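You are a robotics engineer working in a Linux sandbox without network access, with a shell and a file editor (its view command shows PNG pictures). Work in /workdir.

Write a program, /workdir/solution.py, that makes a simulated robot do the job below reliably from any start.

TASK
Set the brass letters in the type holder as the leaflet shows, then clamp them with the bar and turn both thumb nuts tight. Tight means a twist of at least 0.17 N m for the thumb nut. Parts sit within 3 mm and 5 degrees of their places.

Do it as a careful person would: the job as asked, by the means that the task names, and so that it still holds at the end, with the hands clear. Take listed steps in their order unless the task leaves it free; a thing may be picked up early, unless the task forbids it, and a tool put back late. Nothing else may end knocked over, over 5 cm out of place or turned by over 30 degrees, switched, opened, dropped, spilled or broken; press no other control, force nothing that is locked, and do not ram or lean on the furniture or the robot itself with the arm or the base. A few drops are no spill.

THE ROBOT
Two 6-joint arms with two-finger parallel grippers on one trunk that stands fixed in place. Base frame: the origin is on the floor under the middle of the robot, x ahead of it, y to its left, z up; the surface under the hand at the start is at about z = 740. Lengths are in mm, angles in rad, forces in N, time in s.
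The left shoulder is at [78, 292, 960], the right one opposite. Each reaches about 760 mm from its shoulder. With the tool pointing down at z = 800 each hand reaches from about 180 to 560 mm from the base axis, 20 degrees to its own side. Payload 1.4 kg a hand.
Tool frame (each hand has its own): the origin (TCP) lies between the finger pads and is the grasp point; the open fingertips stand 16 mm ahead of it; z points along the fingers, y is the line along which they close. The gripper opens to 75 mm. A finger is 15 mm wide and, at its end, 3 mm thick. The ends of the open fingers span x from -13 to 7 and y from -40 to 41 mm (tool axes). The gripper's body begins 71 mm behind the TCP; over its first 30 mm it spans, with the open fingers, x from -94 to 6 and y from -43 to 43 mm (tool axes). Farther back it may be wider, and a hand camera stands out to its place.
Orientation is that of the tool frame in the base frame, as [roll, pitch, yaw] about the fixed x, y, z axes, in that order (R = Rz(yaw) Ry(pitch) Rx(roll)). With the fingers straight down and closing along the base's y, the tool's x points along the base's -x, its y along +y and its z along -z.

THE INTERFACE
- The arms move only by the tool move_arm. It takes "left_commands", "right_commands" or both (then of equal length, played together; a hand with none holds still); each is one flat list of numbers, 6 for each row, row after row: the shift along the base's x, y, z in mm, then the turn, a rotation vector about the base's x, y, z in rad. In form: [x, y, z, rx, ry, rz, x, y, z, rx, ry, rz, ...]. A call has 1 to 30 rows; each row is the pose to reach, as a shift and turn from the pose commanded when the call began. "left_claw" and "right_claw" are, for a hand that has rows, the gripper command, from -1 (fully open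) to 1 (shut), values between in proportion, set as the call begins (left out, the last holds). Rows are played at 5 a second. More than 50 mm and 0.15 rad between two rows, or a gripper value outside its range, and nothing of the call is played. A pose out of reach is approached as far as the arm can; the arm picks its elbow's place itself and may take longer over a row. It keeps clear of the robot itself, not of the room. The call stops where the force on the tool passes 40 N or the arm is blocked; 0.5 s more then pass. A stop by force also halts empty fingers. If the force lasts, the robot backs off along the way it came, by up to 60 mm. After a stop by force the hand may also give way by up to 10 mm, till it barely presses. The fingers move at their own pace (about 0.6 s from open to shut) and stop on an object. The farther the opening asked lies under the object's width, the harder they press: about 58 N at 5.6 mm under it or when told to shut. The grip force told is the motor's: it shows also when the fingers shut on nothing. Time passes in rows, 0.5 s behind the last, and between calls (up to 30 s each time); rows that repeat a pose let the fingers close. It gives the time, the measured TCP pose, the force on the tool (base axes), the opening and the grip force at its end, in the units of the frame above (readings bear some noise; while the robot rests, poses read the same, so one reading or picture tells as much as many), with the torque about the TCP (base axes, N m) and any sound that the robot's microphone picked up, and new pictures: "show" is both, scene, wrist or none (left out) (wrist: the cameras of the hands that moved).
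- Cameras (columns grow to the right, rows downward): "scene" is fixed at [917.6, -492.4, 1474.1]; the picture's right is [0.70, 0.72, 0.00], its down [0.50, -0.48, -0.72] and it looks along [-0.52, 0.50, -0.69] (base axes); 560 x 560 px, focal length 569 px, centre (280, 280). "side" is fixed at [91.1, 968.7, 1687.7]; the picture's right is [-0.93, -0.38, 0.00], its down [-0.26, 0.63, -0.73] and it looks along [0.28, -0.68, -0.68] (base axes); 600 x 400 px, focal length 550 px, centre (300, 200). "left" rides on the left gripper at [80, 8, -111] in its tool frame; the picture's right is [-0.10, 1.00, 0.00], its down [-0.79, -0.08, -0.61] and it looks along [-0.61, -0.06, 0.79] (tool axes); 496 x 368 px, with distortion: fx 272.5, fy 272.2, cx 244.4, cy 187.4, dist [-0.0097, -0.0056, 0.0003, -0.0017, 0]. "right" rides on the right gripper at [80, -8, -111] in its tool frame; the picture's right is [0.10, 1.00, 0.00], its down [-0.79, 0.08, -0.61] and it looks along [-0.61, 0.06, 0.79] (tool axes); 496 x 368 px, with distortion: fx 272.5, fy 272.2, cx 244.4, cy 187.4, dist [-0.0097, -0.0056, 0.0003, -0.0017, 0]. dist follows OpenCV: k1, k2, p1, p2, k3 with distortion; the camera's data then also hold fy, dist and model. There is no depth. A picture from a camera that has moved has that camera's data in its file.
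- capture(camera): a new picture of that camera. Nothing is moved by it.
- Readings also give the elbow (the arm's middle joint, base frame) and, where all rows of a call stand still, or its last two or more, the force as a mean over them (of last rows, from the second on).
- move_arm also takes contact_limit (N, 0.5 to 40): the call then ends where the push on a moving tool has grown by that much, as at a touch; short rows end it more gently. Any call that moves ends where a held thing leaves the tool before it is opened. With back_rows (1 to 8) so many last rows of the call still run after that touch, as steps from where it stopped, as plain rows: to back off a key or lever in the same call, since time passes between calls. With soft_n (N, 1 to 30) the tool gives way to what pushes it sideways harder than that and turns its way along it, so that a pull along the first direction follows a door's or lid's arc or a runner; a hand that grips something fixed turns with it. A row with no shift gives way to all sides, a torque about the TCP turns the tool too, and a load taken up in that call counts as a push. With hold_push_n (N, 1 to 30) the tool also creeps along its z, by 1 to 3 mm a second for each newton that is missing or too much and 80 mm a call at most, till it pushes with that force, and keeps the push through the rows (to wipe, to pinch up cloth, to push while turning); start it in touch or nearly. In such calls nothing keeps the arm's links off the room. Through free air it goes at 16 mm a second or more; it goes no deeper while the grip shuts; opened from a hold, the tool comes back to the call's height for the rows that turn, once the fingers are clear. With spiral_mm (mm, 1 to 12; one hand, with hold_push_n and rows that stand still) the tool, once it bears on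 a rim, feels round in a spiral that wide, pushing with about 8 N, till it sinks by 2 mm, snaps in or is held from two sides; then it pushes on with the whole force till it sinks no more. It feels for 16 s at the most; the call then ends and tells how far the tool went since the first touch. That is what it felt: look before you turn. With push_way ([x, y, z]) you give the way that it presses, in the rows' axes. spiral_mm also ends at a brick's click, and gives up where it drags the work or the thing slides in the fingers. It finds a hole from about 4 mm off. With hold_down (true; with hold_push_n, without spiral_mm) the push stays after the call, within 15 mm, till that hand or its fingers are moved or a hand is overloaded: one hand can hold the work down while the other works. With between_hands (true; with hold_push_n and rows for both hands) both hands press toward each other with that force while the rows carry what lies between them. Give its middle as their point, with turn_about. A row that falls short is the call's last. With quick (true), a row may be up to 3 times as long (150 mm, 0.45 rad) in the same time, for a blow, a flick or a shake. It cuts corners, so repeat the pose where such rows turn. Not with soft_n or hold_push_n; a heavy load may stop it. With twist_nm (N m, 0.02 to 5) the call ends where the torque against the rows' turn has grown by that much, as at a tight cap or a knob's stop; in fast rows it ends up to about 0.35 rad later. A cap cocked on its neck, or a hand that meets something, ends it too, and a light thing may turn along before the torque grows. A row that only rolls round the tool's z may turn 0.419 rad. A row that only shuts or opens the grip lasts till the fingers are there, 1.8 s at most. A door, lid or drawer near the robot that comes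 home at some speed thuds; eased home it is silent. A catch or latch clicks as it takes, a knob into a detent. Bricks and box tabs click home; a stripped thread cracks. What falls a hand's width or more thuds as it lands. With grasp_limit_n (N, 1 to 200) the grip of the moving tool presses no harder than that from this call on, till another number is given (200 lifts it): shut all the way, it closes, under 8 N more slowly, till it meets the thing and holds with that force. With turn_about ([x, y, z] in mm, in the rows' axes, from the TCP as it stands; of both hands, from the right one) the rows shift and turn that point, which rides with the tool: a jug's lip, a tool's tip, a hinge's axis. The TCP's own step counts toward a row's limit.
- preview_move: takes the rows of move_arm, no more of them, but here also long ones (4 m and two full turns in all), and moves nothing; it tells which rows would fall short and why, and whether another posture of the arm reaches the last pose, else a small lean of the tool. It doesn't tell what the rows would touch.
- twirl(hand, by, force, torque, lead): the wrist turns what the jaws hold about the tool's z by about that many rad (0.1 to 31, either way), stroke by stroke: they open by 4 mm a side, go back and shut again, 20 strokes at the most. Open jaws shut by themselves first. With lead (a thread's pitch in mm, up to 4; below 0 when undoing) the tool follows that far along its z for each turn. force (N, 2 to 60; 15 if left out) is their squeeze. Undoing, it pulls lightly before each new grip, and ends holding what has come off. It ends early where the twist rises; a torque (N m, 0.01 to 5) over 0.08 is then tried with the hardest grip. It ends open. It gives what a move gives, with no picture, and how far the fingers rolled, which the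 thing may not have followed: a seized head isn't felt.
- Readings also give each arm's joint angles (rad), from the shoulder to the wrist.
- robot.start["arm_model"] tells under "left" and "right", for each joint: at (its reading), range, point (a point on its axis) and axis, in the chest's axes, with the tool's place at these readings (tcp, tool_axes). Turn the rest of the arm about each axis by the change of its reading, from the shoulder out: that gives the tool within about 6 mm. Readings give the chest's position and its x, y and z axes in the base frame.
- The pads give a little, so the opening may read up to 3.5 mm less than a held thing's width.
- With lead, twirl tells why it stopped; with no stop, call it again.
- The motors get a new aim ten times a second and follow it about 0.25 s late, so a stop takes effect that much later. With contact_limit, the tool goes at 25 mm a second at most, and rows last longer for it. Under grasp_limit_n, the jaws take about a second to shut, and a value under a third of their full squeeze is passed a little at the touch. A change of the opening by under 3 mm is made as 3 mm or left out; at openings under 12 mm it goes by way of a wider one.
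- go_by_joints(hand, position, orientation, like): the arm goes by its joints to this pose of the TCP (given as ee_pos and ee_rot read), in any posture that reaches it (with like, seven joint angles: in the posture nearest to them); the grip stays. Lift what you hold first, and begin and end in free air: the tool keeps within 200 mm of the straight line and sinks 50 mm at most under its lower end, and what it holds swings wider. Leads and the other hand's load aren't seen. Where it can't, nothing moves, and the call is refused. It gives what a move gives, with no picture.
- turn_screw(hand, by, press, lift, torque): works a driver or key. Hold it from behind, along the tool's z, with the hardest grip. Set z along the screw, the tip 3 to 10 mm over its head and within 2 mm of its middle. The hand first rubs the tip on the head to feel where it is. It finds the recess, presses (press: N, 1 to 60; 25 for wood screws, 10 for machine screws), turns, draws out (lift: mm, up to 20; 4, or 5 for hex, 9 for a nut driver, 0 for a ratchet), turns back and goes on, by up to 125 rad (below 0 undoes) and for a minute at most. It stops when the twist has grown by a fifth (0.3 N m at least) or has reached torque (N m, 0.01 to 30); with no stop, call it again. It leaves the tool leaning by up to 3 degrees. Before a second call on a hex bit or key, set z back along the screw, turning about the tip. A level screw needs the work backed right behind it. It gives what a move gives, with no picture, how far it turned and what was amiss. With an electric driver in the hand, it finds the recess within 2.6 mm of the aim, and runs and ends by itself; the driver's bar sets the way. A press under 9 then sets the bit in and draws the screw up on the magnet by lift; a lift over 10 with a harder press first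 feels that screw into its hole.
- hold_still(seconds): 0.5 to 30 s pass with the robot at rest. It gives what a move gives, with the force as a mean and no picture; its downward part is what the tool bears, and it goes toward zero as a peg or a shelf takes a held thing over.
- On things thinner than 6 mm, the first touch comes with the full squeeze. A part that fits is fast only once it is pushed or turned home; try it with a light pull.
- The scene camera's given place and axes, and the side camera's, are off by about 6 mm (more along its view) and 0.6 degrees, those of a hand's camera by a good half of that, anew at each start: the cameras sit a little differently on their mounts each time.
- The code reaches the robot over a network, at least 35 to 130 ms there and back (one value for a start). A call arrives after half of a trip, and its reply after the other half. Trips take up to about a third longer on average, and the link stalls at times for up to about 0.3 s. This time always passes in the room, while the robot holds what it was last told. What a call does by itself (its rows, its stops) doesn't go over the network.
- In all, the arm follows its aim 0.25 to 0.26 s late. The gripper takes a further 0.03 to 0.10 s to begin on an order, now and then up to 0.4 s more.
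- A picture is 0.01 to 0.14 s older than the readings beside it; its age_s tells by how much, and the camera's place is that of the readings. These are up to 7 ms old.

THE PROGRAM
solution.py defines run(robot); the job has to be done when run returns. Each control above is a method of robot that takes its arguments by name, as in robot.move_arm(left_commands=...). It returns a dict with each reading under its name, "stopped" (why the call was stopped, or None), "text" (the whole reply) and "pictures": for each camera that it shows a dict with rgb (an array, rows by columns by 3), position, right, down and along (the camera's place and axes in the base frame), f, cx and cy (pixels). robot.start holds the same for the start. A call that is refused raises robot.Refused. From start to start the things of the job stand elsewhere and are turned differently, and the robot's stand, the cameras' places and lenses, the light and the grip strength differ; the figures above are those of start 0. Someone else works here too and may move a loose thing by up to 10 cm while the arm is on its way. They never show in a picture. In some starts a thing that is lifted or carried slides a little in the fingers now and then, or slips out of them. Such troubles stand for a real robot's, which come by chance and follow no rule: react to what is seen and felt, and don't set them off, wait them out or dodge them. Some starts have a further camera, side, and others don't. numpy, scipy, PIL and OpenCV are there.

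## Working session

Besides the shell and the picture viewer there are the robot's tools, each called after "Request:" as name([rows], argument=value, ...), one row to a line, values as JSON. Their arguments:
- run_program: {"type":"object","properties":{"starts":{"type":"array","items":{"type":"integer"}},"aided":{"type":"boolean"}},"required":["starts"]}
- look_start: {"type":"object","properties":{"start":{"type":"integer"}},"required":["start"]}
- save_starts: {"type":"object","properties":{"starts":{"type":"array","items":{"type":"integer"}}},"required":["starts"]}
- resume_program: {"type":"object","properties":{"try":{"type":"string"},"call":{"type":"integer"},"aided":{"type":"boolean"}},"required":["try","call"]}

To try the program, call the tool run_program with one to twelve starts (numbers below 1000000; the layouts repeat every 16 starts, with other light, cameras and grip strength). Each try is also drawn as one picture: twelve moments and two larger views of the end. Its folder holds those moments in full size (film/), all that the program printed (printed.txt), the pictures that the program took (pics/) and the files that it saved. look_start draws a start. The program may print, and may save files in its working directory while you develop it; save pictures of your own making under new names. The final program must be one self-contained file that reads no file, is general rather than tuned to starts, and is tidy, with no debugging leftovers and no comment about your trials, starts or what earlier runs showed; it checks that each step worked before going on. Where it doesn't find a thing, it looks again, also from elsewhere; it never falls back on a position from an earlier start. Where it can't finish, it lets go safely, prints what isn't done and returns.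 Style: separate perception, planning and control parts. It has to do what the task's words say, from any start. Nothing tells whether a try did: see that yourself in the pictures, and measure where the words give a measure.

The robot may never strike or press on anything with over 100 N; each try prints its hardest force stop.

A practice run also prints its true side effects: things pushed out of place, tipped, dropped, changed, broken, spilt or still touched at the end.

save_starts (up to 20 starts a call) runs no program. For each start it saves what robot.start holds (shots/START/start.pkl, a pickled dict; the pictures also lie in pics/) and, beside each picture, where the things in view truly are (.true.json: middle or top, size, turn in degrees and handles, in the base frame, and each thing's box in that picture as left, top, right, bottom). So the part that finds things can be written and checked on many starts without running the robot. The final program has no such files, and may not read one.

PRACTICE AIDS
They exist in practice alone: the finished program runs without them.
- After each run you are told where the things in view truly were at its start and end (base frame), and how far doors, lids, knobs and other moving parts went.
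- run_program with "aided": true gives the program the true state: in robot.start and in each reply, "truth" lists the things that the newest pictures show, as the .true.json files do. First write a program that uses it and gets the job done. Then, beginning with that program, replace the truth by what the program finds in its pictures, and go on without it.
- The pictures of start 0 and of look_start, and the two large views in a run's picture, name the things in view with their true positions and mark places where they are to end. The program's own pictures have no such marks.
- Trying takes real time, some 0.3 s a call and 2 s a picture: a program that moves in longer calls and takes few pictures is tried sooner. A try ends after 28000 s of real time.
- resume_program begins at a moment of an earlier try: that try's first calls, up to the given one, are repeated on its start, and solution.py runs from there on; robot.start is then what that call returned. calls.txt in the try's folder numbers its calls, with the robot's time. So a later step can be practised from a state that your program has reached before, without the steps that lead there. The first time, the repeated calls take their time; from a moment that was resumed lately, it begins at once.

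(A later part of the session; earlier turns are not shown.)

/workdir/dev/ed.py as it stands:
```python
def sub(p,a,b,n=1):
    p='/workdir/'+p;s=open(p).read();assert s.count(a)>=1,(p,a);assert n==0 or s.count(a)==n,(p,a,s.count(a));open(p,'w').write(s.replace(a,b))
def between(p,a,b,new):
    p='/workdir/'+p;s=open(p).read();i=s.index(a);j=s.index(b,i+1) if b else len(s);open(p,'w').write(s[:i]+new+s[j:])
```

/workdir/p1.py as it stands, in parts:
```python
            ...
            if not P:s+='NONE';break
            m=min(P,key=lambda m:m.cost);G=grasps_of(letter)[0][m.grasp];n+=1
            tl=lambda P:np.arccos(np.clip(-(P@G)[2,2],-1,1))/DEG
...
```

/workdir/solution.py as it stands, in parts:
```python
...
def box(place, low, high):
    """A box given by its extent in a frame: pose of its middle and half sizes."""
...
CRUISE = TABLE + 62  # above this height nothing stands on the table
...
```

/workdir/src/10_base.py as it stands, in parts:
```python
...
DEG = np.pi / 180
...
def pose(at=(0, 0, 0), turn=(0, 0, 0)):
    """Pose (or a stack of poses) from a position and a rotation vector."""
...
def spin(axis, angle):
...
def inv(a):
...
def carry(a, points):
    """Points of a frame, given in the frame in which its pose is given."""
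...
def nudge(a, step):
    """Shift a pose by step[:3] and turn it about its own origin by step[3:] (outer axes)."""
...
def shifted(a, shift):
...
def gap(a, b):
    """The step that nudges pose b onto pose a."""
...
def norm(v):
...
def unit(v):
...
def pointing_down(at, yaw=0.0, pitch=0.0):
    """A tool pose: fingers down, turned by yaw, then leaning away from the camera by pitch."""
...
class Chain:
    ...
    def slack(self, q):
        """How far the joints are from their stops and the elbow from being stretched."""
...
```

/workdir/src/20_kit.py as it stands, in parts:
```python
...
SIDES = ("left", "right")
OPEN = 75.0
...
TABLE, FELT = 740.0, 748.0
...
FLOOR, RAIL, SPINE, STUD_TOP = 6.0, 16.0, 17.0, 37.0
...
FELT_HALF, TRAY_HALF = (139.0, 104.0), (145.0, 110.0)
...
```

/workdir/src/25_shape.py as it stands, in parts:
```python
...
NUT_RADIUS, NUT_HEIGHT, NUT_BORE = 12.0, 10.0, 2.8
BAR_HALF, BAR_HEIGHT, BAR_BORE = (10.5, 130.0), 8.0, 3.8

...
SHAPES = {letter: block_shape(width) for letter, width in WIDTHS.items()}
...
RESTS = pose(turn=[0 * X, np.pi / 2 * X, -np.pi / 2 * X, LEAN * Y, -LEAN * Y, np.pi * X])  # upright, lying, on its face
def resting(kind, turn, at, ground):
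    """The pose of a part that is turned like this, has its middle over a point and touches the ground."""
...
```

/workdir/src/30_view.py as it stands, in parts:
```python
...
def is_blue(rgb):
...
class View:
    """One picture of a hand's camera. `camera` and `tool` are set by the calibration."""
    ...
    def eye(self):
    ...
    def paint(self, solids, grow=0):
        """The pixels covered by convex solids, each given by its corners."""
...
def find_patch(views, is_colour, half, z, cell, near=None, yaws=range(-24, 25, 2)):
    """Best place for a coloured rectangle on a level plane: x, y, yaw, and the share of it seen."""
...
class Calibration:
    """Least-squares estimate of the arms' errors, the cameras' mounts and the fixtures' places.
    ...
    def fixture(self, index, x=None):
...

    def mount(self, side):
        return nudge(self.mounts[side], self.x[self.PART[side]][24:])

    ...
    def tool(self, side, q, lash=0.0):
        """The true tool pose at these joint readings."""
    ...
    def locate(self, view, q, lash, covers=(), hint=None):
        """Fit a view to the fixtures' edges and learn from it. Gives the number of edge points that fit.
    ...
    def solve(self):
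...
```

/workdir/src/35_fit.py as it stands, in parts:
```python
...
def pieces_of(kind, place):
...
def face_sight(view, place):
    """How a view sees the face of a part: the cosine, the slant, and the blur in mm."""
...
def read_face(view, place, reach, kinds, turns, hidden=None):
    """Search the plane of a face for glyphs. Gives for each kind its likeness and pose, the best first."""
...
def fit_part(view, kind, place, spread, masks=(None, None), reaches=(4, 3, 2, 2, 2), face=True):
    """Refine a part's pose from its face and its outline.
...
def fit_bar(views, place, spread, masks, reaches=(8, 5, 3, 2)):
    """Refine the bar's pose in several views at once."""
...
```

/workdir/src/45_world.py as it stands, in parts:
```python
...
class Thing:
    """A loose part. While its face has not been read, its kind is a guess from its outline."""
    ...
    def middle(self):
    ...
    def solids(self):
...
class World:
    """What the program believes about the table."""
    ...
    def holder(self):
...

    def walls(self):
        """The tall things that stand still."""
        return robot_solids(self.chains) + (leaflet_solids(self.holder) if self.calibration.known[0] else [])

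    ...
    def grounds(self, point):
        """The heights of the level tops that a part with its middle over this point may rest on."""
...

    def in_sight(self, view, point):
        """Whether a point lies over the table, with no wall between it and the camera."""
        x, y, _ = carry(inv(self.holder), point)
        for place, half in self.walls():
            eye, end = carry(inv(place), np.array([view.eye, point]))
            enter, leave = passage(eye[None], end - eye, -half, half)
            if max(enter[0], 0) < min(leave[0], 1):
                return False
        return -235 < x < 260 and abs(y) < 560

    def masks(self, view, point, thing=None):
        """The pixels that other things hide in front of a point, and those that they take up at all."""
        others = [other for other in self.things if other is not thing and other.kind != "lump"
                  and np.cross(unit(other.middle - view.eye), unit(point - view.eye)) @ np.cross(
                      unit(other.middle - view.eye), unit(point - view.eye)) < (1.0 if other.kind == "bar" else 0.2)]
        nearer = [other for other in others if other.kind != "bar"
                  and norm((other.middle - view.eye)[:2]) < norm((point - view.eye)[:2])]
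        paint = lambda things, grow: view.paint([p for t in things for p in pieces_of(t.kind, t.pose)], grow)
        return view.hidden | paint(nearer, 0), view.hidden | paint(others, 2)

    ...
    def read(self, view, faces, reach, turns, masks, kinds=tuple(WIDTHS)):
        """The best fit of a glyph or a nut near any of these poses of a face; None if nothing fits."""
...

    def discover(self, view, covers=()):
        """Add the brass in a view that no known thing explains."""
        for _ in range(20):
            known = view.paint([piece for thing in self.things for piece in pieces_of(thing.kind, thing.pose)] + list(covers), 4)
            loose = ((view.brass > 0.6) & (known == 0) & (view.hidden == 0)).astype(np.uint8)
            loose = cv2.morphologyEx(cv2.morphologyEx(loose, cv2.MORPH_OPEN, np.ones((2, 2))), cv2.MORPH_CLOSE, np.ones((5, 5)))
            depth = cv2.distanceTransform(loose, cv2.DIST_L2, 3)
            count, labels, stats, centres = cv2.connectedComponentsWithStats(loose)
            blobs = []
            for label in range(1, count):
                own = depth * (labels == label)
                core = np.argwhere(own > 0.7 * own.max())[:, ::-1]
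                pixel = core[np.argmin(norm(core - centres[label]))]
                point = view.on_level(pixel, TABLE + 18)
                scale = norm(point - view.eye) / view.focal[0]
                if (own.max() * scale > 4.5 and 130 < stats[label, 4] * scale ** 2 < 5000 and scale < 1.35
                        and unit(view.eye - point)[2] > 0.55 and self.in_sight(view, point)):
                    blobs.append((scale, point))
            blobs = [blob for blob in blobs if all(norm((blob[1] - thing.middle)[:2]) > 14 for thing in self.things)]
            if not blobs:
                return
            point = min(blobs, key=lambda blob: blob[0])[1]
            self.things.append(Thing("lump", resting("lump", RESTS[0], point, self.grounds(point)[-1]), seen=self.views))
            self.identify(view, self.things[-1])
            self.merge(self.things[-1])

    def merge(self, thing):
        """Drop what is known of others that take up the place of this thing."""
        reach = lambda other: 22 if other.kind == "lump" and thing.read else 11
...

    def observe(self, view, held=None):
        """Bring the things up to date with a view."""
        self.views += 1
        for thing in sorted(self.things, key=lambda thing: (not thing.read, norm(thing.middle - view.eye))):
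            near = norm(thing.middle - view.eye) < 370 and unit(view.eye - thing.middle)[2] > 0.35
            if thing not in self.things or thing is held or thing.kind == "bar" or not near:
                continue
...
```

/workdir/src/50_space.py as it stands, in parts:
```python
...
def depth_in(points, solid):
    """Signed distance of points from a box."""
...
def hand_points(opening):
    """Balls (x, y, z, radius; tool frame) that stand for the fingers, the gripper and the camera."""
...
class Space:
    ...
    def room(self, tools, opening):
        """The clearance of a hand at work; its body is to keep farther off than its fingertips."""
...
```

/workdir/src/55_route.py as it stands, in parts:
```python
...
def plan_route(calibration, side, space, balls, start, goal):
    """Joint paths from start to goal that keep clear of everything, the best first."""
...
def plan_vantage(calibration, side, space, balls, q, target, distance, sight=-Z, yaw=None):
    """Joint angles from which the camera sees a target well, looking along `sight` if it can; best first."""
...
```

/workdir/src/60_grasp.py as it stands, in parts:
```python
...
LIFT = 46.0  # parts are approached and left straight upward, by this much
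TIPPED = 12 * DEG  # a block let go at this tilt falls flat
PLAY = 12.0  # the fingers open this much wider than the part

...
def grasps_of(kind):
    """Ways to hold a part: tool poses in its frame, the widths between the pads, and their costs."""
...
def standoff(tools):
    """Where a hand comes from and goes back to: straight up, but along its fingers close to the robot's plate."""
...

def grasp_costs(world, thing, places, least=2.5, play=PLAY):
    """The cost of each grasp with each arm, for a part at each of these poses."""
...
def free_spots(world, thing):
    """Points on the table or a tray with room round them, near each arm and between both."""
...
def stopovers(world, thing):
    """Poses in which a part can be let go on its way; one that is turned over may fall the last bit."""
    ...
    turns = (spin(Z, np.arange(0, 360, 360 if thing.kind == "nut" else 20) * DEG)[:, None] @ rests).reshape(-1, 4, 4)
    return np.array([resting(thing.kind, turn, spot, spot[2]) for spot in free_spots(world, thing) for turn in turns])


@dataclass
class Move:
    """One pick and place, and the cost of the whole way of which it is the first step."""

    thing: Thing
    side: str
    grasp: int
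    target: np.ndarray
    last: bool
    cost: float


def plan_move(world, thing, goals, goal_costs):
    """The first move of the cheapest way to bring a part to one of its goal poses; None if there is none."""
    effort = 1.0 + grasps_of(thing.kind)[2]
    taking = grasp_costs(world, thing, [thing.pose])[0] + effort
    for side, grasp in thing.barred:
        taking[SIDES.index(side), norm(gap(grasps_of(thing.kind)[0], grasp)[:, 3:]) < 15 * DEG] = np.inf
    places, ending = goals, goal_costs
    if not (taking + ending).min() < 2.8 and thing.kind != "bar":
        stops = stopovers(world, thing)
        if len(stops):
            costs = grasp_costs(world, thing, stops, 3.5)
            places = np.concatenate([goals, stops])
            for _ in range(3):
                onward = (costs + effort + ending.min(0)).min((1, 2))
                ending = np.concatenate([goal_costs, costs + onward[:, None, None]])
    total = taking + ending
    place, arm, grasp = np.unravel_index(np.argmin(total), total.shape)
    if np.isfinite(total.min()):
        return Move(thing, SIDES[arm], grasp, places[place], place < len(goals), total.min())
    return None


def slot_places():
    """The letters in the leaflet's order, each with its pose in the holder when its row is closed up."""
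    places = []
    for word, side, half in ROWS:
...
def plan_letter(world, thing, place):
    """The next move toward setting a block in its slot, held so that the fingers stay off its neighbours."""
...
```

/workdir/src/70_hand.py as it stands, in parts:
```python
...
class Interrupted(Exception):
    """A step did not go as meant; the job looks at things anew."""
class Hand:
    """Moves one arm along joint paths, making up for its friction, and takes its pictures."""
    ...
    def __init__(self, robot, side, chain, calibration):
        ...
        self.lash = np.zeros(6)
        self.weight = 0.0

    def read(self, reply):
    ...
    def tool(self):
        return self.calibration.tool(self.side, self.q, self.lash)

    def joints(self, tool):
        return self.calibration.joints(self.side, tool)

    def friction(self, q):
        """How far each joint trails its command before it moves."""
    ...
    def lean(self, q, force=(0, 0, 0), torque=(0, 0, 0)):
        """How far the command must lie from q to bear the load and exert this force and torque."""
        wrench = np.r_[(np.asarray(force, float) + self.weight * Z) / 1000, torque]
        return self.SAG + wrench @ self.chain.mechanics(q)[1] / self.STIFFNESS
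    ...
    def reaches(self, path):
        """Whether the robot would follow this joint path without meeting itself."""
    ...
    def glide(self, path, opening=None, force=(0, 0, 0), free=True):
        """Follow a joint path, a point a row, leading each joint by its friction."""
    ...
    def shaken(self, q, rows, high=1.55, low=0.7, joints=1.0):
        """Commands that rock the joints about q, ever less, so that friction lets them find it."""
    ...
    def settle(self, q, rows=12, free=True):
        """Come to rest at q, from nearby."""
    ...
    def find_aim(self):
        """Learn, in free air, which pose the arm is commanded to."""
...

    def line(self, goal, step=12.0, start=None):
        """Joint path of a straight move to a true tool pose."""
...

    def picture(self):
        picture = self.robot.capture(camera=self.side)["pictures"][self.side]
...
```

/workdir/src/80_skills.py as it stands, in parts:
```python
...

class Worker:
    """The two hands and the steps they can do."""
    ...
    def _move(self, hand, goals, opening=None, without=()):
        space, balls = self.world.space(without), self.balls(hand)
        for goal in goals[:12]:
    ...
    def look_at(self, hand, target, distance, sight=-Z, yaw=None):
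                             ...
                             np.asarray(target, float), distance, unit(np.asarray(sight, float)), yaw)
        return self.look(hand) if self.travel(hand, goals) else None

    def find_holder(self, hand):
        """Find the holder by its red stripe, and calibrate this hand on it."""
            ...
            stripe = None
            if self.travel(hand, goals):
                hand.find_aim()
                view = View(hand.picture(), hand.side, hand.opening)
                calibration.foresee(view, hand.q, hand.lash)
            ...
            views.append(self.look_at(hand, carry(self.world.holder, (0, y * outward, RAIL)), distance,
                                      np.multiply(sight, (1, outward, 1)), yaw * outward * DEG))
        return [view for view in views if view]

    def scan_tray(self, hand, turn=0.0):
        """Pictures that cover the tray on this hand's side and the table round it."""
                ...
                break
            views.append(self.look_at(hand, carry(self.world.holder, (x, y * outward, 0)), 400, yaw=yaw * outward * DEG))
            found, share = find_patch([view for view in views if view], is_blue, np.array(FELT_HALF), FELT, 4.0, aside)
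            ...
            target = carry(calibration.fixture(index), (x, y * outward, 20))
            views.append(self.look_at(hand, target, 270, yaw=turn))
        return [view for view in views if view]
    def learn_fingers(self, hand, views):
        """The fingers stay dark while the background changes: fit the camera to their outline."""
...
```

```bash
cd /workdir && python - <<'E'
exec(open('/workdir/dev/ed.py').read())
sub('src/60_grasp.py','TIPPED = 12 * DEG','TIPPED = 15 * DEG')
sub('src/60_grasp.py','PLAY = 12.0  # the fingers open this much wider than the part','MARGINS = ((2.5, 12.0), (0.0, 8.0))  # clearance, and opening beyond the part\'s width: as a rule, and at a pinch')
sub('src/60_grasp.py','def grasp_costs(world, thing, places, least=2.5, play=PLAY):','def grasp_costs(world, thing, places, least, play):')
between('src/60_grasp.py','@dataclass','def slot_places','''@dataclass
class Move:
    """One pick and place, and the cost of the whole way of which it is the first step."""

    thing: Thing
    side: str
    grasp: np.ndarray
    width: float
    play: float
    target: np.ndarray
    last: bool
    cost: float


def plan_move(world, thing, goals, goal_costs):
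    """The first move of the cheapest way to bring a part to one of its goal poses; None if there is none."""
    grasps, widths, effort = grasps_of(thing.kind)
    for penalty, (least, play) in enumerate(MARGINS):
        taking = grasp_costs(world, thing, [thing.pose], least, play)[0] + 1 + effort + penalty
        for side, grasp in thing.barred:
            taking[SIDES.index(side), norm(gap(grasps, grasp)[:, 3:]) < 5 * DEG] = np.inf
        places, ending = goals, goal_costs
        if np.isfinite(taking.min()) and (taking + ending).min() > 2.6 + penalty and thing.kind != "bar":
            stops = stopovers(world, thing)
            costs = grasp_costs(world, thing, stops, least + 1, play)
            places = np.concatenate([goals, stops])
            for _ in range(3):
                onward = (costs + 1 + effort + ending.min(0)).min((1, 2))
                ending = np.concatenate([goal_costs, costs + onward[:, None, None]])
        total = taking + ending
        place, arm, k = np.unravel_index(np.argmin(total), total.shape)
        if np.isfinite(total.min()):
            return Move(thing, SIDES[arm], grasps[k], widths[k], play, places[place], place < len(goals), total.min())
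    return None


''')
sub('src/60_grasp.py','''    return np.array([resting(thing.kind, turn, spot, spot[2]) for spot in free_spots(world, thing) for turn in turns])''','''    return np.reshape([resting(thing.kind, turns, spot, spot[2]) for spot in free_spots(world, thing)], (-1, 4, 4))''')
sub('p1.py','grasps_of(letter)[0][m.grasp]','m.grasp')
E
export OMP_NUM_THREADS=1; python p1.py 2 > o1.txt 2>&1 & python p1.py 13 > o2.txt 2>&1; wait; cat o1.txt o2.txt
```

```text
2 [530.  -5.] 23 39s O:l0>0(2.4) r20>20 | R:r30>30(1.8) | R:l40>40(1.8) | A:l20>20(1.7) | V:r20>20(2.7) l30>30 | E:l40>40(1.6) | L:l10>10(1.6) | A:l20>20(4.1) l30>45 r20>20 | T:r20>20(1.4) | E:l0>0(2.5) l30>30 | L:l30>30(1.6) | I:l0>0(5.6) l30>45 l20>20 | E:l30>30(2.7) l20>20 | R:r0>0(2.4) l30>30
13 [380. -55.] 19 38s O:l20>20(4.6) r40>50 | R:r0>0(1.2) | R:l10>10(1.3) | A:l10>10(1.2) | V:r10>10(1.2) | E:l10>10(1.3) | L:l10>10(1.3) | A:l30>45(2.5) r0>0 | T:r0>0(1.2) | E:l10>10(1.3) | L:l10>10(2.4) r0>0 | I:l10>10(1.5) | E:l40>35(2.7) l10>10 | R:r0>0(2.3) r0>0
```

```bash
cd /workdir && python - <<'E'
exec(open('/workdir/dev/ed.py').read())
# planner: explicit grasps
sub('src/60_grasp.py','''def grasp_costs(world, thing, places, least, play):
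    """The cost of each grasp with each arm, for a part at each of these poses."""
    grasps, widths, _ = grasps_of(thing.kind)
''','''def grasp_costs(world, thing, places, least, play, ways=None):
    """The cost of each grasp with each arm, for a part at each of these poses."""
    grasps, widths = (ways or grasps_of(thing.kind))[:2]
''')
sub('src/60_grasp.py','def slot_places','''def plan_aside(world, side, thing, hold, width):
    """Poses in which a held part can be put down out of the way, the best first."""
    stops = stopovers(world, thing)
    costs = grasp_costs(world, thing, stops, 0.5, 8.0, (inv(hold)[None], np.array([width])))[:, SIDES.index(side), 0]
    costs = costs + 1 - stops[:, 2, 2] + norm(stops[:, :3, 3] - thing.middle) / 1000
    return [stops[k] for k in np.argsort(costs)[:4] if np.isfinite(costs[k])]


def slot_places''')
# hand
sub('src/70_hand.py','''        self.weight = 0.0
''','''        self.bias = np.eye(4)  # from the calibrated pose to the one last seen; good nearby only
        self.held, self.hold, self.width = None, np.eye(4), 0.0  # a part, its pose in the tool, its width
''')
sub('src/70_hand.py','''        return self.calibration.tool(self.side, self.q, self.lash)

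    def joints(self, tool):
        return self.calibration.joints(self.side, tool)
''','''        return self.bias @ self.calibration.tool(self.side, self.q, self.lash)

    def joints(self, tool):
        return self.calibration.joints(self.side, inv(self.bias) @ tool)

    def can_take(self, tools):
        return bool((self.chain.slack(self.joints(tools)) > 0.025).all())

    def balls(self, opening=None):
        """The hand and what it holds."""
        balls = hand_points(max(self.opening, opening or 0))
        if self.held is None:
            return balls
        points = carry(self.hold, SHAPES[self.held.kind].points[::5])
        return np.vstack([balls, np.c_[points, np.zeros(len(points))]])
''')
sub('src/70_hand.py','''        wrench = np.r_[(np.asarray(force, float) + self.weight * Z) / 1000, torque]''','''        load = WEIGHTS.get(self.held.kind, 0.9) if self.held else 0.0
        wrench = np.r_[(np.asarray(force, float) + load * Z) / 1000, torque]''')
sub('src/25_shape.py','BAR_HALF, BAR_HEIGHT','WEIGHTS = dict(nut=0.4, bar=3.3)\nBAR_HALF, BAR_HEIGHT')
between('src/70_hand.py','    def line(','    def picture','''    def line(self, goals, step=12.0):
        """Joint path of straight moves through true tool poses."""
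        start, tools = self.tool, []
        for goal in np.reshape(goals, (-1, 4, 4)):
            whole = gap(goal, start)
            count = int(max(norm(whole[:3]) / step, norm(whole[3:]) * 250 / step)) + 1
            tools.append(nudge(start, np.outer(np.arange(1, count + 1) / count, whole)))
            start = goal
        if not self.can_take(np.concatenate(tools)):
            raise Interrupted(f"the {self.side} arm does not reach that far")
        return self.joints(np.concatenate(tools))

    def go(self, goals, step=12.0, force=(0, 0, 0), free=True):
        self.glide(self.line(goals, step), force=force, free=free)

    def arrive(self, goal, within):
        """Go to a pose in free air and come to rest close to it."""
        self.go(goal)
        for rows in (8, 14):
            error = gap(goal, self.tool)
            if norm(error[:3]) + 20 * norm(error[3:]) > within:
                self.settle(self.joints(goal), rows)

    def press(self, goal, force, rows=8, high=1.3):
        """Bear on what is in the way at a pose, with a force, shaking off the joints' friction."""
        q = self.line(goal)[-1]
        self.play(self.shaken(q + self.lean(q, force), rows, high))

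    def relax(self):
        """Stop bearing on anything."""
        self.play([self.q + self.lean(self.q)] * 2)

    def grip(self, opening, force=200.0, rows=2):
        """Open or shut the fingers while the arm holds still."""
        self.read(self.robot.move_arm(**{f"{self.side}_commands": [0.0] * 6 * rows, "grasp_limit_n": force,
                                         f"{self.side}_claw": float(np.clip(1 - 2 * opening / OPEN, -1, 1))}))

''')
# world: bar, held part
sub('src/45_world.py','''    def in_sight(self''','''    def on_table(self, points):
        local = points @ self.holder[:3, :3] - self.holder[:3, 3] @ self.holder[:3, :3]
        behind = (local[..., 0] > 146) & (abs(local[..., 1] + 38) < 215)
        return (local[..., 0] > -235) & (local[..., 0] < 260) & (abs(local[..., 1]) < 560) & ~behind

    def in_sight(self''')
sub('src/45_world.py','''        x, y, _ = carry(inv(self.holder), point)
''','')
sub('src/45_world.py','        return -235 < x < 260 and abs(y) < 560','        return bool(self.on_table(point))')
sub('src/45_world.py','''    def merge(self''','''    def find_bar(self, views):
        """Search views for a bright strip with the bar's outline."""
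        steel = lambda rgb: np.minimum(rgb.min(-1), 170) / 170 * ~is_blue(rgb)
        on_tray = lambda points: (abs(carry(inv(self.calibration.fixture(2)), points)[..., :2]) < TRAY_HALF).all(-1)
        for near, height in ((on_tray, FELT + 8), (self.on_table, FELT), (self.on_table, TABLE + RAIL + 12)):
            tried = []
            for _ in range(3):
                fresh = lambda points: near(points) & np.all([depth_in(points, solid) > 0 for solid in tried], 0)
                found, _ = find_patch(views, steel, np.array(BAR_HALF), height + BAR_HEIGHT, 3.0, fresh, range(0, 180, 3))
                place = pose((*found[:2], height), found[2] * Z)
                fit = fit_bar(views, place, self.bar_spread(place, 3.0), [view.hidden for view in views], (12, 8, 5, 3, 2))
                if fit.outline > 0.66:
                    self.things = [thing for thing in self.things if thing.kind != "bar"] + [Thing("bar", fit.pose, True)]
                    return self.things[-1]
                tried.append(box(place, (-25, -160, -50), (25, 160, 50)))
        return None

    @staticmethod
    def bar_spread(place, scale):
        return np.kron(np.eye(2), place[:3, :3]) * [3, 3, 2, 0.01, 0.001, 0.02] * scale

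    def find_held(self, view, thing):
        """Where a held part sits between the fingers; None if it does not show."""
        spread = np.kron(np.eye(2), view.tool[:3, :3]) * [4, 0.3, 2.5, 0.008, 0.1, 0.008]
        if thing.kind == "bar":
            fit = fit_bar([view], thing.pose, spread, [view.hidden])
            return fit if fit.outline > 0.5 else None
        masks, starts = (view.hidden, view.hidden), [thing.pose]
        if face_sight(view, thing.pose)[0] > 0.35:
            starts.append(read_face(view, thing.pose, 9, (thing.kind,), [0], view.hidden)[0][2])
        fits = [fit_part(view, thing.kind, start, spread, masks, (8, 5, 3, 2, 2)) for start in starts]
        fit = max(fits, key=lambda fit: np.nan_to_num(fit.face) + 0.1 * np.nan_to_num(fit.outline))
        return fit if fit.face > 0.88 or (fit.outline > 0.4 and not fit.face < 0.7) else None

    def merge(self''')
sub('src/45_world.py','''        others = [other for other in self.things if other is not thing and other.kind != "lump"
                  and np.cross(unit(other.middle - view.eye), unit(point - view.eye)) @ np.cross(
                      unit(other.middle - view.eye), unit(point - view.eye)) < (1.0 if other.kind == "bar" else 0.2)]''','''        others = [other for other in self.things if other is not thing and other.kind != "lump"
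                  and (other.kind == "bar" or unit(other.middle - view.eye) @ unit(point - view.eye) > 0.9)]''')
sub('src/45_world.py','def discover(self, view, covers=()):','def discover(self, view):')
sub('src/45_world.py',' + list(covers), 4)',', 4)')
sub('src/45_world.py','view.paint([piece for thing in self.things for piece in pieces_of(thing.kind, thing.pose)], 4)','view.paint(self.pieces(), 4)')
sub('src/45_world.py','''    def walls(self):''','''    def pieces(self):
        return [piece for thing in self.things for piece in pieces_of(thing.kind, thing.pose)]

    def walls(self):''')
sub('src/45_world.py','''    def observe(self, view, held=None):
        """Bring the things up to date with a view."""
        self.views += 1
''','''    def observe(self, view):
        """Bring the things up to date with a view."""
        self.views += 1
''')
sub('src/45_world.py','if thing not in self.things or thing is held or thing.kind','if thing not in self.things or thing.kind')
sub('src/30_view.py','''    def mount(self, side):''','''    def anchor(self):
        """From now on the holder stays where it is thought to be, and all else is told relative to it."""
        self.prior[60:63, 60:63] += np.diag([1e4, 1e4, 1e8])
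        self.expected[60:63] = self.x[60:63]
        self.solve()

    def mount(self, side):''')
# worker
between('src/80_skills.py','class Worker','    def find_holder','''class Scout:
    """Moves the hands about the table, one at a time, and looks at things with them."""

    def __init__(self, robot):
        self.robot = robot
        self.world = World(robot.start)
        self.calibration = self.world.calibration
        self.hands = {side: Hand(robot, side, self.world.chains[side], self.calibration) for side in SIDES}
        self.out = set(SIDES)  # hands that are not parked

    def travel(self, hand, goals, opening=None):
        """Go to the first of these joint goals that has a clear route. Tells whether one had."""
        if len(goals):
            for side in self.out - {hand.side}:
                self.park(self.hands[side])
            self.out.add(hand.side)
        return self._move(hand, goals, opening)

    def _move(self, hand, goals, opening=None):
        space, balls = self.world.space(), hand.balls(opening)
        for goal in goals[:12]:
            routes = plan_route(self.calibration, hand.side, space, balls, hand.q, goal)
            for path, _ in zip(routes, range(4)):
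                if hand.reaches(path):
                    hand.bias = np.eye(4)
                    hand.glide(path, opening)
                    hand.find_aim()
                    return True
        return False

    def travel_to(self, hand, tool, opening=None):
        goal = self.calibration.joints(hand.side, tool)
        if not (hand.chain.slack(goal) > 0.025 and self.travel(hand, [goal], opening)):
            raise Interrupted(f"the {hand.side} arm finds no way there")

    def park(self, hand):
        outward = np.sign(hand.chain.base[1])
        rests = [pointing_down((290, y * outward, 960), turn * outward) for y, turn in ((420, 0.4), (480, 0.7))]
        if not self._move(hand, hand.chain.joints(np.array(rests)), OPEN):
            raise Interrupted(f"the {hand.side} arm finds no way to its rest")
        self.out.discard(hand.side)

    def look(self, hand, observe=True):
        """Take a picture, and learn from it where the hand, what it holds and the things round it are."""
        view, held = View(hand.picture(), hand.side, hand.opening), hand.held
        covers = self.world.pieces() + (pieces_of(held.kind, hand.tool @ hand.hold) if held else [])
        view.support = self.calibration.locate(view, hand.q, hand.lash, covers)
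        hand.bias = view.tool @ inv(self.calibration.tool(hand.side, hand.q, hand.lash))
        if held:
            held.pose = view.tool @ hand.hold
            view.held = self.world.find_held(view, held)
            if view.held:
                held.pose, hand.hold = view.held.pose, inv(view.tool) @ view.held.pose
            view.hidden |= view.paint(pieces_of(held.kind, held.pose), 4 if view.held else 16)
        if observe:
            self.world.observe(view)
        return view

    def look_at(self, hand, target, distance, sight=-Z, yaw=None, observe=True):
        """Go where the camera sees a point and take a picture; None if this hand cannot."""
        goals = plan_vantage(self.calibration, hand.side, self.world.space(), hand.balls(OPEN), hand.q,
                             np.asarray(target, float), distance, unit(np.asarray(sight, float)), yaw)
        return self.look(hand, observe) if self.travel(hand, goals, OPEN) else None

    def nearest_hands(self, point):
        return sorted(self.hands.values(), key=lambda hand: norm(hand.chain.base - point) - 60 * (hand.side in self.out))

    def peek(self, point, distance, sight=-Z, yaw=None):
        """Look at a point with whichever hand can."""
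        views = (self.look_at(hand, point, distance + more, sight, yaw) for more in (0, 60) for hand in self.nearest_hands(point))
        return next(filter(None, views), None)

    def inspect(self, thing):
        """Have one more close look at a thing whose face is unread: from above, or at one of its ends."""
        thing.looks += 1
        normal = thing.pose[:3, 2] * (1, 1, 0)
        if norm(normal) < 0.5:
            normal = carry(spin(Z, 2.1 * thing.looks), -X) * (thing.looks > 1)
        elif thing.looks % 2 == 0:
            normal = -normal
        self.peek(thing.middle, 170, -normal - Z * (0.9 if thing.looks > 1 or thing.kind != "lump" else 1))

    def survey(self):
        """Calibrate both hands, find the fixtures and go over the trays."""
        for side in SIDES[::-1]:
            self.learn_fingers(self.hands[side], self.find_holder(self.hands[side]))
        self.calibration.anchor()
        for side in SIDES:
            views = self.scan_tray(self.hands[side])
            if side == "right":
                self.world.find_bar(views)
            for view in views[::-1]:
                self.world.observe(view)
            for _ in range(3):
                for thing in [thing for thing in self.world.things if not thing.read]:
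                    if thing in self.world.things and not thing.read and thing.looks < 3:
                        self.inspect(thing)

''')
s=open('/workdir/src/80_skills.py').read()
s=s.replace('self.balls(hand)','hand.balls()').replace('''            if self.travel(hand, goals):
                hand.find_aim()
''','''            if self.travel(hand, goals):
''').replace('yaw * outward * DEG))\n        return','yaw * outward * DEG, False))\n        return').replace('yaw=yaw * outward * DEG))','-Z, yaw * outward * DEG, False))').replace('self.look(hand)\n        if not calibration.known','self.look(hand, False)\n        if not calibration.known').replace('target, 270, yaw=turn))','target, 270, -Z, 0.0, False))').replace('def scan_tray(self, hand, turn=0.0)','def scan_tray(self, hand)')
open('/workdir/src/80_skills.py','w').write(s)
E
cat > src/85_work.py <<'E'
# ======================================================================================
# Control: handling the parts
# ======================================================================================


class Worker(Scout):
    """Takes parts up and sets them down. A held part is not among the world's things."""

    def pick(self, move):
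        hand, thing, kind = self.hands[move.side], move.thing, move.thing.kind
        planned = thing.pose
        thing.barred.append((move.side, move.grasp))
        self.travel_to(hand, standoff(planned @ move.grasp), move.width + move.play)
        view = self.look(hand)
        change = gap(thing.pose, planned)
        if thing not in self.world.things or thing.kind != kind or norm(change[:3]) > 9 or norm(change[3:]) > 12 * DEG:
            thing.barred.pop()
            raise Interrupted(f"the {kind} is not as it was")
        place = self.world.pinpoint(view, thing)
        goal = place @ move.grasp
        if self.world.space([thing]).room(thing.pose @ move.grasp, move.width + move.play) < -1.5:
            raise Interrupted(f"something is in the way at the {kind}")
        above = nudge(goal, 0.55 * gap(standoff(goal), goal))
        if not hand.reaches(hand.line([above, goal])):
            raise Interrupted(f"the {move.side} arm cannot get at the {kind}")
        hand.arrive(above, 3.0)
        hand.go(goal, 7.0)
        if norm(gap(goal, hand.tool)[:3]) > 2.5:
            hand.press(goal, 0 * Z, 6)
        offset = gap(inv(hand.tool) @ place, inv(move.grasp)) * (1, 0, 1, 0, 1, 0)
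        hand.grip(0)
        if not -3.5 < hand.opening - move.width < 1.5:
            raise Interrupted(f"the {move.side} hand did not get hold of the {kind}")
        hand.held, hand.hold, hand.width = thing, nudge(inv(move.grasp), offset), move.width
        self.world.things.remove(thing)
        thing.barred = []
        hand.go(standoff(hand.tool))

    def let_go(self, hand):
        thing = hand.held
        thing.pose, hand.held = hand.tool @ hand.hold, None
        thing.grain, thing.views, thing.looks = 9.0, [], 0
        self.world.things.append(thing)
        hand.relax()
        hand.grip(hand.width + 9)
        hand.go(standoff(hand.tool))

    def bring(self, hand, target):
        """Carry the held part over a pose, and see how it sits in the fingers."""
        self.travel_to(hand, standoff(target @ inv(hand.hold)))
        return self.look(hand)

    def put(self, hand, target):
        """Set the held part down on a level top."""
        thing = hand.held
        self.bring(hand, target)
        goal = target @ inv(hand.hold)
        if self.world.space().room(goal, hand.width + 9) < -1.5 or self.world.crowded(target, thing.kind):
            raise Interrupted("the place to put it down is not free")
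        hand.go(shifted(goal, 8 * Z))
        hand.go(shifted(goal, -2.5 * Z), 4.0, free=False)
        self.let_go(hand)
        thing.pose = self.world.settled(thing)
        self.look(hand)

    def seat(self, hand, goal, last):
        """Set the held block in its slot, one edge of its foot first, and slide it up to its neighbour."""
        thing, axes, depth = hand.held, self.world.holder[:3, :3], RAIL - FLOOR
        at = lambda x, y, z, tilt=0, away=0: nudge(goal, np.r_[axes @ (x, y, z), axes @ (-away * DEG, -tilt * DEG, 0)]) @ inv(hand.hold)
        where = lambda: gap(hand.tool @ hand.hold, goal)[:3] @ axes
        self.bring(hand, nudge(goal, np.r_[axes @ (1, 5, 0), axes @ (0, -10 * DEG, 0)]))
        NOTE('brought',hand,goal)
        y, away, push = (0.0, 3, axes @ (0, -2, 0)) if last else (4.5, 0, 0 * Z)
        hand.arrive(at(1.0, 5, depth + 7, 10, away), 1.5)
        NOTE('hover',hand,goal)
        self.look(hand, False)
        NOTE('seen',hand,goal)
        if last:
            hand.go(at(1.0, 0, depth + 6, 10, away), 3.0, axes @ (0, -3, 0), False)
            hand.press(at(1.0, 0, depth + 6, 10, away), axes @ (0, -3, 0))
            NOTE('touch',hand,goal)
        hand.go(at(1.0, y, depth, 10, away), 3.0, push, False)
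        NOTE('edge',hand,goal)
        hand.go([at(-1.5, y, depth - 1, 10, away), at(-1.0, y, 2, 3, away / 2)], 2.5, push, False)
        NOTE('in',hand,goal)
        for k in range(2):
            if where()[2] > 5:
                hand.press(at(-1.0, y, 2, 3, away / 2), push, 12, 1.55)
                NOTE('shake',hand,goal)
        if where()[2] > 5:
            raise Interrupted(f"the {thing.kind} does not go into its slot")
        hand.go(at(0, -1, 2.5), 3.0, axes @ (0, -3, 0), False)
        NOTE('slid',hand,goal)
        hand.press(at(0, 0, 0), axes @ (0, -3, -2))
        NOTE('pressed',hand,goal)
        self.let_go(hand)
        view = self.look(hand)
        NOTE('final',hand,goal,thing,view)

    def recover(self):
        """After a mishap: get clear of things, put down what is still held, and see where it went."""
        for hand in [self.hands[side] for side in self.out]:
            if hand.held and hand.opening < hand.width - 4.5:
                hand.held = None
            if not hand.held:
                hand.grip(min(max(hand.opening, hand.width) + 9, OPEN))
            if hand.tool[2, 3] < CRUISE:
                hand.go(standoff(hand.tool))
            hand.find_aim()
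            self.look(hand)
            if hand.held:
                for target in plan_aside(self.world, hand.side, hand.held, hand.hold, hand.width):
                    self.put(hand, target)
                    break


E
python - <<'E'
exec(open('/workdir/dev/ed.py').read())
sub('src/45_world.py','''    def merge(self''','''    def pinpoint(self, view, thing):
        """A thing's pose as it stands to the camera of this view, trusting the picture more than the heights."""
        masks = self.masks(view, thing.middle, thing)
        fit = fit_part(view, thing.kind, thing.pose, np.diag([4, 4, 1.5, 0.01, 0.01, 0.08]), masks, (3, 2, 2))
        return fit.pose if fit.face > 0.9 or fit.outline > 0.5 else thing.pose

    def crowded(self, place, kind):
        """Whether a part at this pose would meet another."""
        points = carry(place, SHAPES[kind].points)
        return any(depth_in(points, solid).min() < 4 for thing in self.things for solid in thing.solids())

    def settled(self, thing):
        """The pose to which a part falls that was let go on an edge."""
        turn = shifted(thing.pose, -thing.pose[:3, 3])
        ups = RESTS[:, 2, :3] @ turn[:3, :3].T
        axis = np.cross(ups[np.argmax(ups[:, 2])], Z)
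        fallen = thing.middle + 17 * np.cross(axis, Z)
        return resting(thing.kind, spin(unit(axis), np.arcsin(norm(axis))) @ turn, fallen, self.grounds(fallen)[0])

    def merge(self''')
E
cat > dev/rec.py <<'E'
# ---- dev only
import pickle,time,traceback
np.set_printoptions(precision=1,suppress=True,linewidth=190)
REC=[];TAG=[''];W=[]
_pic=Hand.picture
def _picture(self):
    p=_pic(self);REC.append(dict(side=self.side,pic={k:v for k,v in p.items() if k!='rgb'},png=cv2.imencode('.png',p['rgb'])[1],q=self.q.copy(),lash=self.lash.copy(),opening=self.opening,tag=TAG[0],t=self.reply['clock'],
      held=self.held and (self.held.kind,self.hold.copy()),things=[(t.kind,t.pose.copy(),t.read,t.done,t.grain) for t in W[0].world.things] if W else []));return p
Hand.picture=_picture
_loc=Calibration.locate
def _locate(self,view,*a,**k):
    n=_loc(self,view,*a,**k);REC[-1].update(camera=view.camera,tool=view.tool,n=n,x=self.x.copy());return n
Calibration.locate=_locate
_init=Scout.__init__
def _i(self,robot):
    _init(self,robot);W[:]=[self]
Scout.__init__=_i
def clock():return max(h.reply['clock'] for h in W[0].hands.values())
def NOTE(tag,hand,goal,thing=None,view=None):
    A=W[0].world.holder[:3,:3];p=thing.pose if thing else hand.tool@hand.hold;g=gap(p,goal)
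    print('     %-8s'%tag,g[:3]@A,g[3:]@A/DEG,'F',np.array(hand.reply[hand.side+'_force']),'op',hand.opening,(thing.seen==W[0].world.views,gap(W[0].world.pinpoint(view,thing),goal)[:3]@A) if thing else '')
_look=Scout.look
def _l(self,hand,*a,**k):
    h0=hand.hold;t0=hand.tool;v=_look(self,hand,*a,**k)
    if VERBOSE[0]:
        s='   look #%d %s t%.0f n%d jump %s'%(len(REC)-1,hand.side[0],clock(),v.support,gap(hand.tool,t0)[:3])
        if hand.held:s+=' held '+('%s f%.2f o%.2f'%(gap(hand.hold,h0)*[1,1,1,57,57,57],v.held.face,v.held.outline) if v.held else 'UNSEEN')
        print(s)
    return v
Scout.look=_l
VERBOSE=[False]
def things():
    return ' '.join('%s%s(%d,%d,%d%s)'%(t.kind,'' if t.read else '?',*t.middle.round(),'' if t.upright else ' t%.0f'%(np.arccos(np.clip(t.pose[2,2],-1,1))/DEG)) for t in W[0].world.things if not t.done)
def dump(w):
    cal={k:v for k,v in w.calibration.__dict__.items() if k!='chains'}
    pickle.dump(dict(start=dict(w.robot.start),rec=REC,cal=cal),open('rec.pkl','wb'))
E
cat > e3.py <<'E'
def run(robot):
    w=Worker(robot);t0=time.time()
    try:
        w.survey();print('survey',clock(),time.time()-t0,w.calibration.x[60:],[h.stickiness for h in w.hands.values()]);print(things());VERBOSE[0]=True
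        for n,(letter,place) in enumerate(slot_places()[:4]):
            for attempt in range(6):
                try:
                    P=[plan_letter(w.world,t,place) for t in w.world.things if t.kind==letter and t.read and not t.done];P=[p for p in P if p]
                    if not P:print(letter,'no plan');break
                    m=min(P,key=lambda m:m.cost);h=w.hands[m.side];TAG[0]=letter
                    print(letter,m.side,m.last,'cost %.1f'%m.cost,'w',m.width,'from',m.thing.middle,'to',m.target[:3,3],'t%.0f'%clock())
                    w.pick(m);print('     opening',h.opening)
                    if m.last:
                        w.seat(h,m.target,False);m.thing.done=True;break
                    w.put(h,m.target)
                except Interrupted as e:
                    print('  !!',e);w.recover()
        print(things())
    except Exception:traceback.print_exc()
    finally:
        print(clock(),time.time()-t0);dump(w)
E
./build.sh dev/rec.py e3.py; sed -n '/def find_holder/,$p' src/80_skills.py | tail -42
```

```text
                if not any(calibration.records.values()):
                    calibration.add_fixture(0, [*place[:2], yaw])
                hint = np.array([[middle, -STRIPE[2], RAIL], [middle, STRIPE[2], RAIL]]), stripe[0]
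                if calibration.locate(view, hand.q, hand.lash, hint=hint) > 150:
                    break
        else:
            raise Interrupted("the type holder was not found")
        views = [view]
        for y, distance, sight, yaw in ((0, 300, (0.5, -0.3, -1), 0), (20, 270, (0.2, -0.6, -1), -45),
                                        (0, 220, (0.1, -0.5, -1), -90), (70, 240, (0.5, -0.1, -1), -60),
                                        (60, 220, (0.6, -0.2, -1), 25), (90, 260, (0.3, 0, -1), -10)):
            views.append(self.look_at(hand, carry(self.world.holder, (0, y * outward, RAIL)), distance,
                                      np.multiply(sight, (1, outward, 1)), yaw * outward * DEG))
        return [view for view in views if view]

    def scan_tray(self, hand, turn=0.0):
        """Pictures that cover the tray on this hand's side and the table round it."""
        calibration, outward = self.calibration, np.sign(hand.chain.base[1])
        index, views = 1 + SIDES.index(hand.side), []
        aside = lambda points: carry(inv(self.world.holder), points)[..., 1] * outward > HOLDER_HALF[1]
        for x, y, yaw in ((-30, 290, 0), (-100, 290, 20), (40, 290, -20), (-30, 400, 0), (-30, 220, 0)):
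            if calibration.known[index]:
                break
            views.append(self.look_at(hand, carry(self.world.holder, (x, y * outward, 0)), 400, yaw=yaw * outward * DEG))
            found, share = find_patch([view for view in views if view], is_blue, np.array(FELT_HALF), FELT, 4.0, aside)
            if share > 0.6:
                calibration.add_fixture(index, found)
                views[-1] = self.look(hand)
        if not calibration.known[index]:
            raise Interrupted(f"the {hand.side} tray was not found")
        for x, y in ((-150, -90), (-150, 90), (-20, 100), (120, 90), (120, -90), (-20, -90)):
            target = carry(calibration.fixture(index), (x, y * outward, 20))
            views.append(self.look_at(hand, target, 270, yaw=turn))
        return [view for view in views if view]

    def learn_fingers(self, hand, views):
        """The fingers stay dark while the background changes: fit the camera to their outline."""
        blend = copy(views[0])
        blend.rgb = np.percentile([view.rgb for view in views], 75, axis=0).astype(np.float32)
        return self.calibration.fit_fingers(blend)

Traceback (most recent call last):
  File "<stdin>", line 46, in <module>
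  File "<string>", line 2, in sub
AssertionError: ('/workdir/src/25_shape.py', 'BAR_HALF, BAR_HEIGHT', 3)
```

Request:
run_program(starts=[3,7,12,2])

```text
start 3: the program crashed; ended at 0 s after 0 calls; force stops 0; side effects: none; picture: runs/016_start3/film.png
truly, at the start (base frame, mm): type holder middle [380.0, -5.0, 758.0], turned -90.0 degrees; letter o block middle [421.0, 327.0, 763.0], turned 94.0 degrees; letter r block middle [398.0, 227.0, 763.0], turned 38.0 degrees; letter r block middle [256.0, -435.0, 755.0], turned 105.0 degrees; letter a block middle [279.0, 332.0, 763.0], turned -130.0 degrees; letter v block middle [190.0, -242.0, 755.0], turned -13.0 degrees; letter e block middle [542.0, 258.0, 755.0], turned 81.0 degrees; letter l block middle [209.0, 233.0, 763.0], turned -2.0 degrees; letter a block middle [301.0, 267.0, 763.0], turned -64.0 degrees; letter t block middle [192.0, -292.0, 755.0], turned -87.0 degrees; letter e block middle [371.0, 362.0, 763.0], turned 26.0 degrees; letter l block middle [282.0, 217.0, 763.0], turned -89.0 degrees; letter i block middle [307.0, 130.0, 750.0], turned 4.0 degrees; letter e block middle [448.0, 260.0, 763.0], turned 102.0 degrees; letter r block middle [382.0, -220.0, 763.0], turned -90.0 degrees; clamp bar middle [350.0, -370.0, 760.0], turned 0.0 degrees
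truly, at the end (base frame, mm): type holder middle [380.0, -5.0, 758.0], turned -90.0 degrees; letter o block middle [421.0, 327.0, 763.0], turned 94.0 degrees; letter r block middle [398.0, 227.0, 763.0], turned 38.0 degrees; letter r block middle [256.0, -435.0, 755.0], turned 105.0 degrees; letter a block middle [279.0, 332.0, 763.0], turned -130.0 degrees; letter v block middle [190.0, -242.0, 755.0], turned -13.0 degrees; letter e block middle [542.0, 258.0, 755.0], turned 81.0 degrees; letter l block middle [209.0, 233.0, 763.0], turned -2.0 degrees; letter a block middle [301.0, 267.0, 763.0], turned -64.0 degrees; letter t block middle [192.0, -292.0, 755.0], turned -87.0 degrees; letter e block middle [371.0, 362.0, 763.0], turned 26.0 degrees; letter l block middle [282.0, 217.0, 763.0], turned -89.0 degrees; letter i block middle [307.0, 130.0, 750.0], turned 4.0 degrees; letter e block middle [448.0, 260.0, 763.0], turned 102.0 degrees; letter r block middle [382.0, -220.0, 763.0], turned -90.0 degrees; clamp bar middle [350.0, -370.0, 760.0], turned 0.0 degrees
Traceback (most recent call last):
  File "solution.py", line 1749, in <module>
    class Worker(Scout):
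                 ^^^^^
NameError: name 'Scout' is not defined

start 7: the program crashed; ended at 0 s after 0 calls; force stops 0; side effects: none; picture: runs/016_start7/film.png
truly, at the start (base frame, mm): type holder middle [430.0, -5.0, 758.0], turned -90.0 degrees; letter o block middle [503.0, 325.0, 763.0], turned 155.0 degrees; letter r block middle [259.0, 225.0, 763.0], turned 160.0 degrees; letter r block middle [498.0, -220.0, 763.0], turned -90.0 degrees; letter a block middle [214.0, 372.0, 750.0], turned -90.0 degrees; letter v block middle [303.0, -220.0, 763.0], turned -90.0 degrees; letter e block middle [531.0, 224.0, 763.0], turned 56.0 degrees; letter l block middle [389.0, 248.0, 763.0], turned -43.0 degrees; letter a block middle [571.0, 308.0, 750.0], turned 87.0 degrees; letter t block middle [368.0, -220.0, 763.0], turned -90.0 degrees; letter e block middle [455.0, 384.0, 763.0], turned -146.0 degrees; letter l block middle [463.0, 287.0, 763.0], turned 177.0 degrees; letter i block middle [390.0, 378.0, 763.0], turned 104.0 degrees; letter e block middle [423.0, 287.0, 763.0], turned 77.0 degrees; letter r block middle [433.0, -220.0, 763.0], turned -90.0 degrees; clamp bar middle [400.0, -370.0, 760.0], turned 0.0 degrees
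truly, at the end (base frame, mm): type holder middle [430.0, -5.0, 758.0], turned -90.0 degrees; letter o block middle [503.0, 325.0, 763.0], turned 155.0 degrees; letter r block middle [259.0, 225.0, 763.0], turned 160.0 degrees; letter r block middle [498.0, -220.0, 763.0], turned -90.0 degrees; letter a block middle [214.0, 372.0, 750.0], turned -90.0 degrees; letter v block middle [303.0, -220.0, 763.0], turned -90.0 degrees; letter e block middle [531.0, 224.0, 763.0], turned 56.0 degrees; letter l block middle [389.0, 248.0, 763.0], turned -43.0 degrees; letter a block middle [571.0, 308.0, 750.0], turned 87.0 degrees; letter t block middle [368.0, -220.0, 763.0], turned -90.0 degrees; letter e block middle [455.0, 384.0, 763.0], turned -146.0 degrees; letter l block middle [463.0, 287.0, 763.0], turned 177.0 degrees; letter i block middle [390.0, 378.0, 763.0], turned 104.0 degrees; letter e block middle [423.0, 287.0, 763.0], turned 77.0 degrees; letter r block middle [433.0, -220.0, 763.0], turned -90.0 degrees; clamp bar middle [400.0, -370.0, 760.0], turned 0.0 degrees
Traceback (most recent call last):
  File "solution.py", line 1749, in <module>
    class Worker(Scout):
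                 ^^^^^
NameError: name 'Scout' is not defined

start 12: the program crashed; ended at 0 s after 0 calls; force stops 0; side effects: none; picture: runs/016_start12/film.png
truly, at the start (base frame, mm): type holder middle [380.0, -55.0, 758.0], turned -90.0 degrees; letter o block middle [210.0, 345.0, 763.0], turned -43.0 degrees; letter r block middle [377.0, 242.0, 763.0], turned -121.0 degrees; letter r block middle [403.0, -502.0, 755.0], turned 167.0 degrees; letter a block middle [434.0, 331.0, 763.0], turned -118.0 degrees; letter v block middle [252.0, -270.0, 763.0], turned -90.0 degrees; letter e block middle [180.0, 249.0, 755.0], turned -57.0 degrees; letter l block middle [318.0, 235.0, 763.0], turned -90.0 degrees; letter a block middle [487.0, 219.0, 763.0], turned -48.0 degrees; letter t block middle [317.0, -270.0, 763.0], turned -90.0 degrees; letter e block middle [465.0, 284.0, 763.0], turned -37.0 degrees; letter l block middle [250.0, 192.0, 763.0], turned 22.0 degrees; letter i block middle [519.0, 313.0, 746.0], turned -136.0 degrees; letter e block middle [441.0, 234.0, 763.0], turned -29.0 degrees; letter r block middle [382.0, -270.0, 763.0], turned -90.0 degrees; clamp bar middle [350.0, -420.0, 760.0], turned 0.0 degrees
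truly, at the end (base frame, mm): type holder middle [380.0, -55.0, 758.0], turned -90.0 degrees; letter o block middle [210.0, 345.0, 763.0], turned -43.0 degrees; letter r block middle [377.0, 242.0, 763.0], turned -121.0 degrees; letter r block middle [403.0, -502.0, 755.0], turned 167.0 degrees; letter a block middle [434.0, 331.0, 763.0], turned -118.0 degrees; letter v block middle [252.0, -270.0, 763.0], turned -90.0 degrees; letter e block middle [180.0, 249.0, 755.0], turned -57.0 degrees; letter l block middle [318.0, 235.0, 763.0], turned -90.0 degrees; letter a block middle [487.0, 219.0, 763.0], turned -48.0 degrees; letter t block middle [317.0, -270.0, 763.0], turned -90.0 degrees; letter e block middle [465.0, 284.0, 763.0], turned -37.0 degrees; letter l block middle [250.0, 192.0, 763.0], turned 22.0 degrees; letter i block middle [519.0, 313.0, 746.0], turned -136.0 degrees; letter e block middle [441.0, 234.0, 763.0], turned -29.0 degrees; letter r block middle [382.0, -270.0, 763.0], turned -90.0 degrees; clamp bar middle [350.0, -420.0, 760.0], turned 0.0 degrees
Traceback (most recent call last):
  File "solution.py", line 1749, in <module>
    class Worker(Scout):
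                 ^^^^^
NameError: name 'Scout' is not defined

start 2: the program crashed; ended at 0 s after 0 calls; force stops 0; side effects: none; picture: runs/016_start2/film.png
truly, at the start (base frame, mm): type holder middle [530.0, -5.0, 758.0], turned -90.0 degrees; letter o block middle [382.0, 335.0, 763.0], turned -170.0 degrees; letter r block middle [403.0, 220.0, 763.0], turned -90.0 degrees; letter r block middle [397.0, -459.0, 755.0], turned -74.0 degrees; letter a block middle [586.0, 424.0, 750.0], turned -57.0 degrees; letter v block middle [532.0, -453.0, 755.0], turned 13.0 degrees; letter e block middle [643.0, 297.0, 763.0], turned -98.0 degrees; letter l block middle [573.0, 274.0, 763.0], turned 79.0 degrees; letter a block middle [365.0, 287.0, 763.0], turned -179.0 degrees; letter t block middle [467.0, -220.0, 763.0], turned -90.0 degrees; letter e block middle [399.0, 180.0, 763.0], turned 166.0 degrees; letter l block middle [471.0, 250.0, 763.0], turned 120.0 degrees; letter i block middle [473.0, 140.0, 746.0], turned -28.0 degrees; letter e block middle [607.0, 219.0, 763.0], turned 28.0 degrees; letter r block middle [532.0, -220.0, 763.0], turned -90.0 degrees; clamp bar middle [500.0, -370.0, 760.0], turned 0.0 degrees
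truly, at the end (base frame, mm): type holder middle [530.0, -5.0, 758.0], turned -90.0 degrees; letter o block middle [382.0, 335.0, 763.0], turned -170.0 degrees; letter r block middle [403.0, 220.0, 763.0], turned -90.0 degrees; letter r block middle [397.0, -459.0, 755.0], turned -74.0 degrees; letter a block middle [586.0, 424.0, 750.0], turned -57.0 degrees; letter v block middle [532.0, -453.0, 755.0], turned 13.0 degrees; letter e block middle [643.0, 297.0, 763.0], turned -98.0 degrees; letter l block middle [573.0, 274.0, 763.0], turned 79.0 degrees; letter a block middle [365.0, 287.0, 763.0], turned -179.0 degrees; letter t block middle [467.0, -220.0, 763.0], turned -90.0 degrees; letter e block middle [399.0, 180.0, 763.0], turned 166.0 degrees; letter l block middle [471.0, 250.0, 763.0], turned 120.0 degrees; letter i block middle [473.0, 140.0, 746.0], turned -28.0 degrees; letter e block middle [607.0, 219.0, 763.0], turned 28.0 degrees; letter r block middle [532.0, -220.0, 763.0], turned -90.0 degrees; clamp bar middle [500.0, -370.0, 760.0], turned 0.0 degrees
Traceback (most recent call last):
  File "solution.py", line 1749, in <module>
    class Worker(Scout):
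                 ^^^^^
NameError: name 'Scout' is not defined
```

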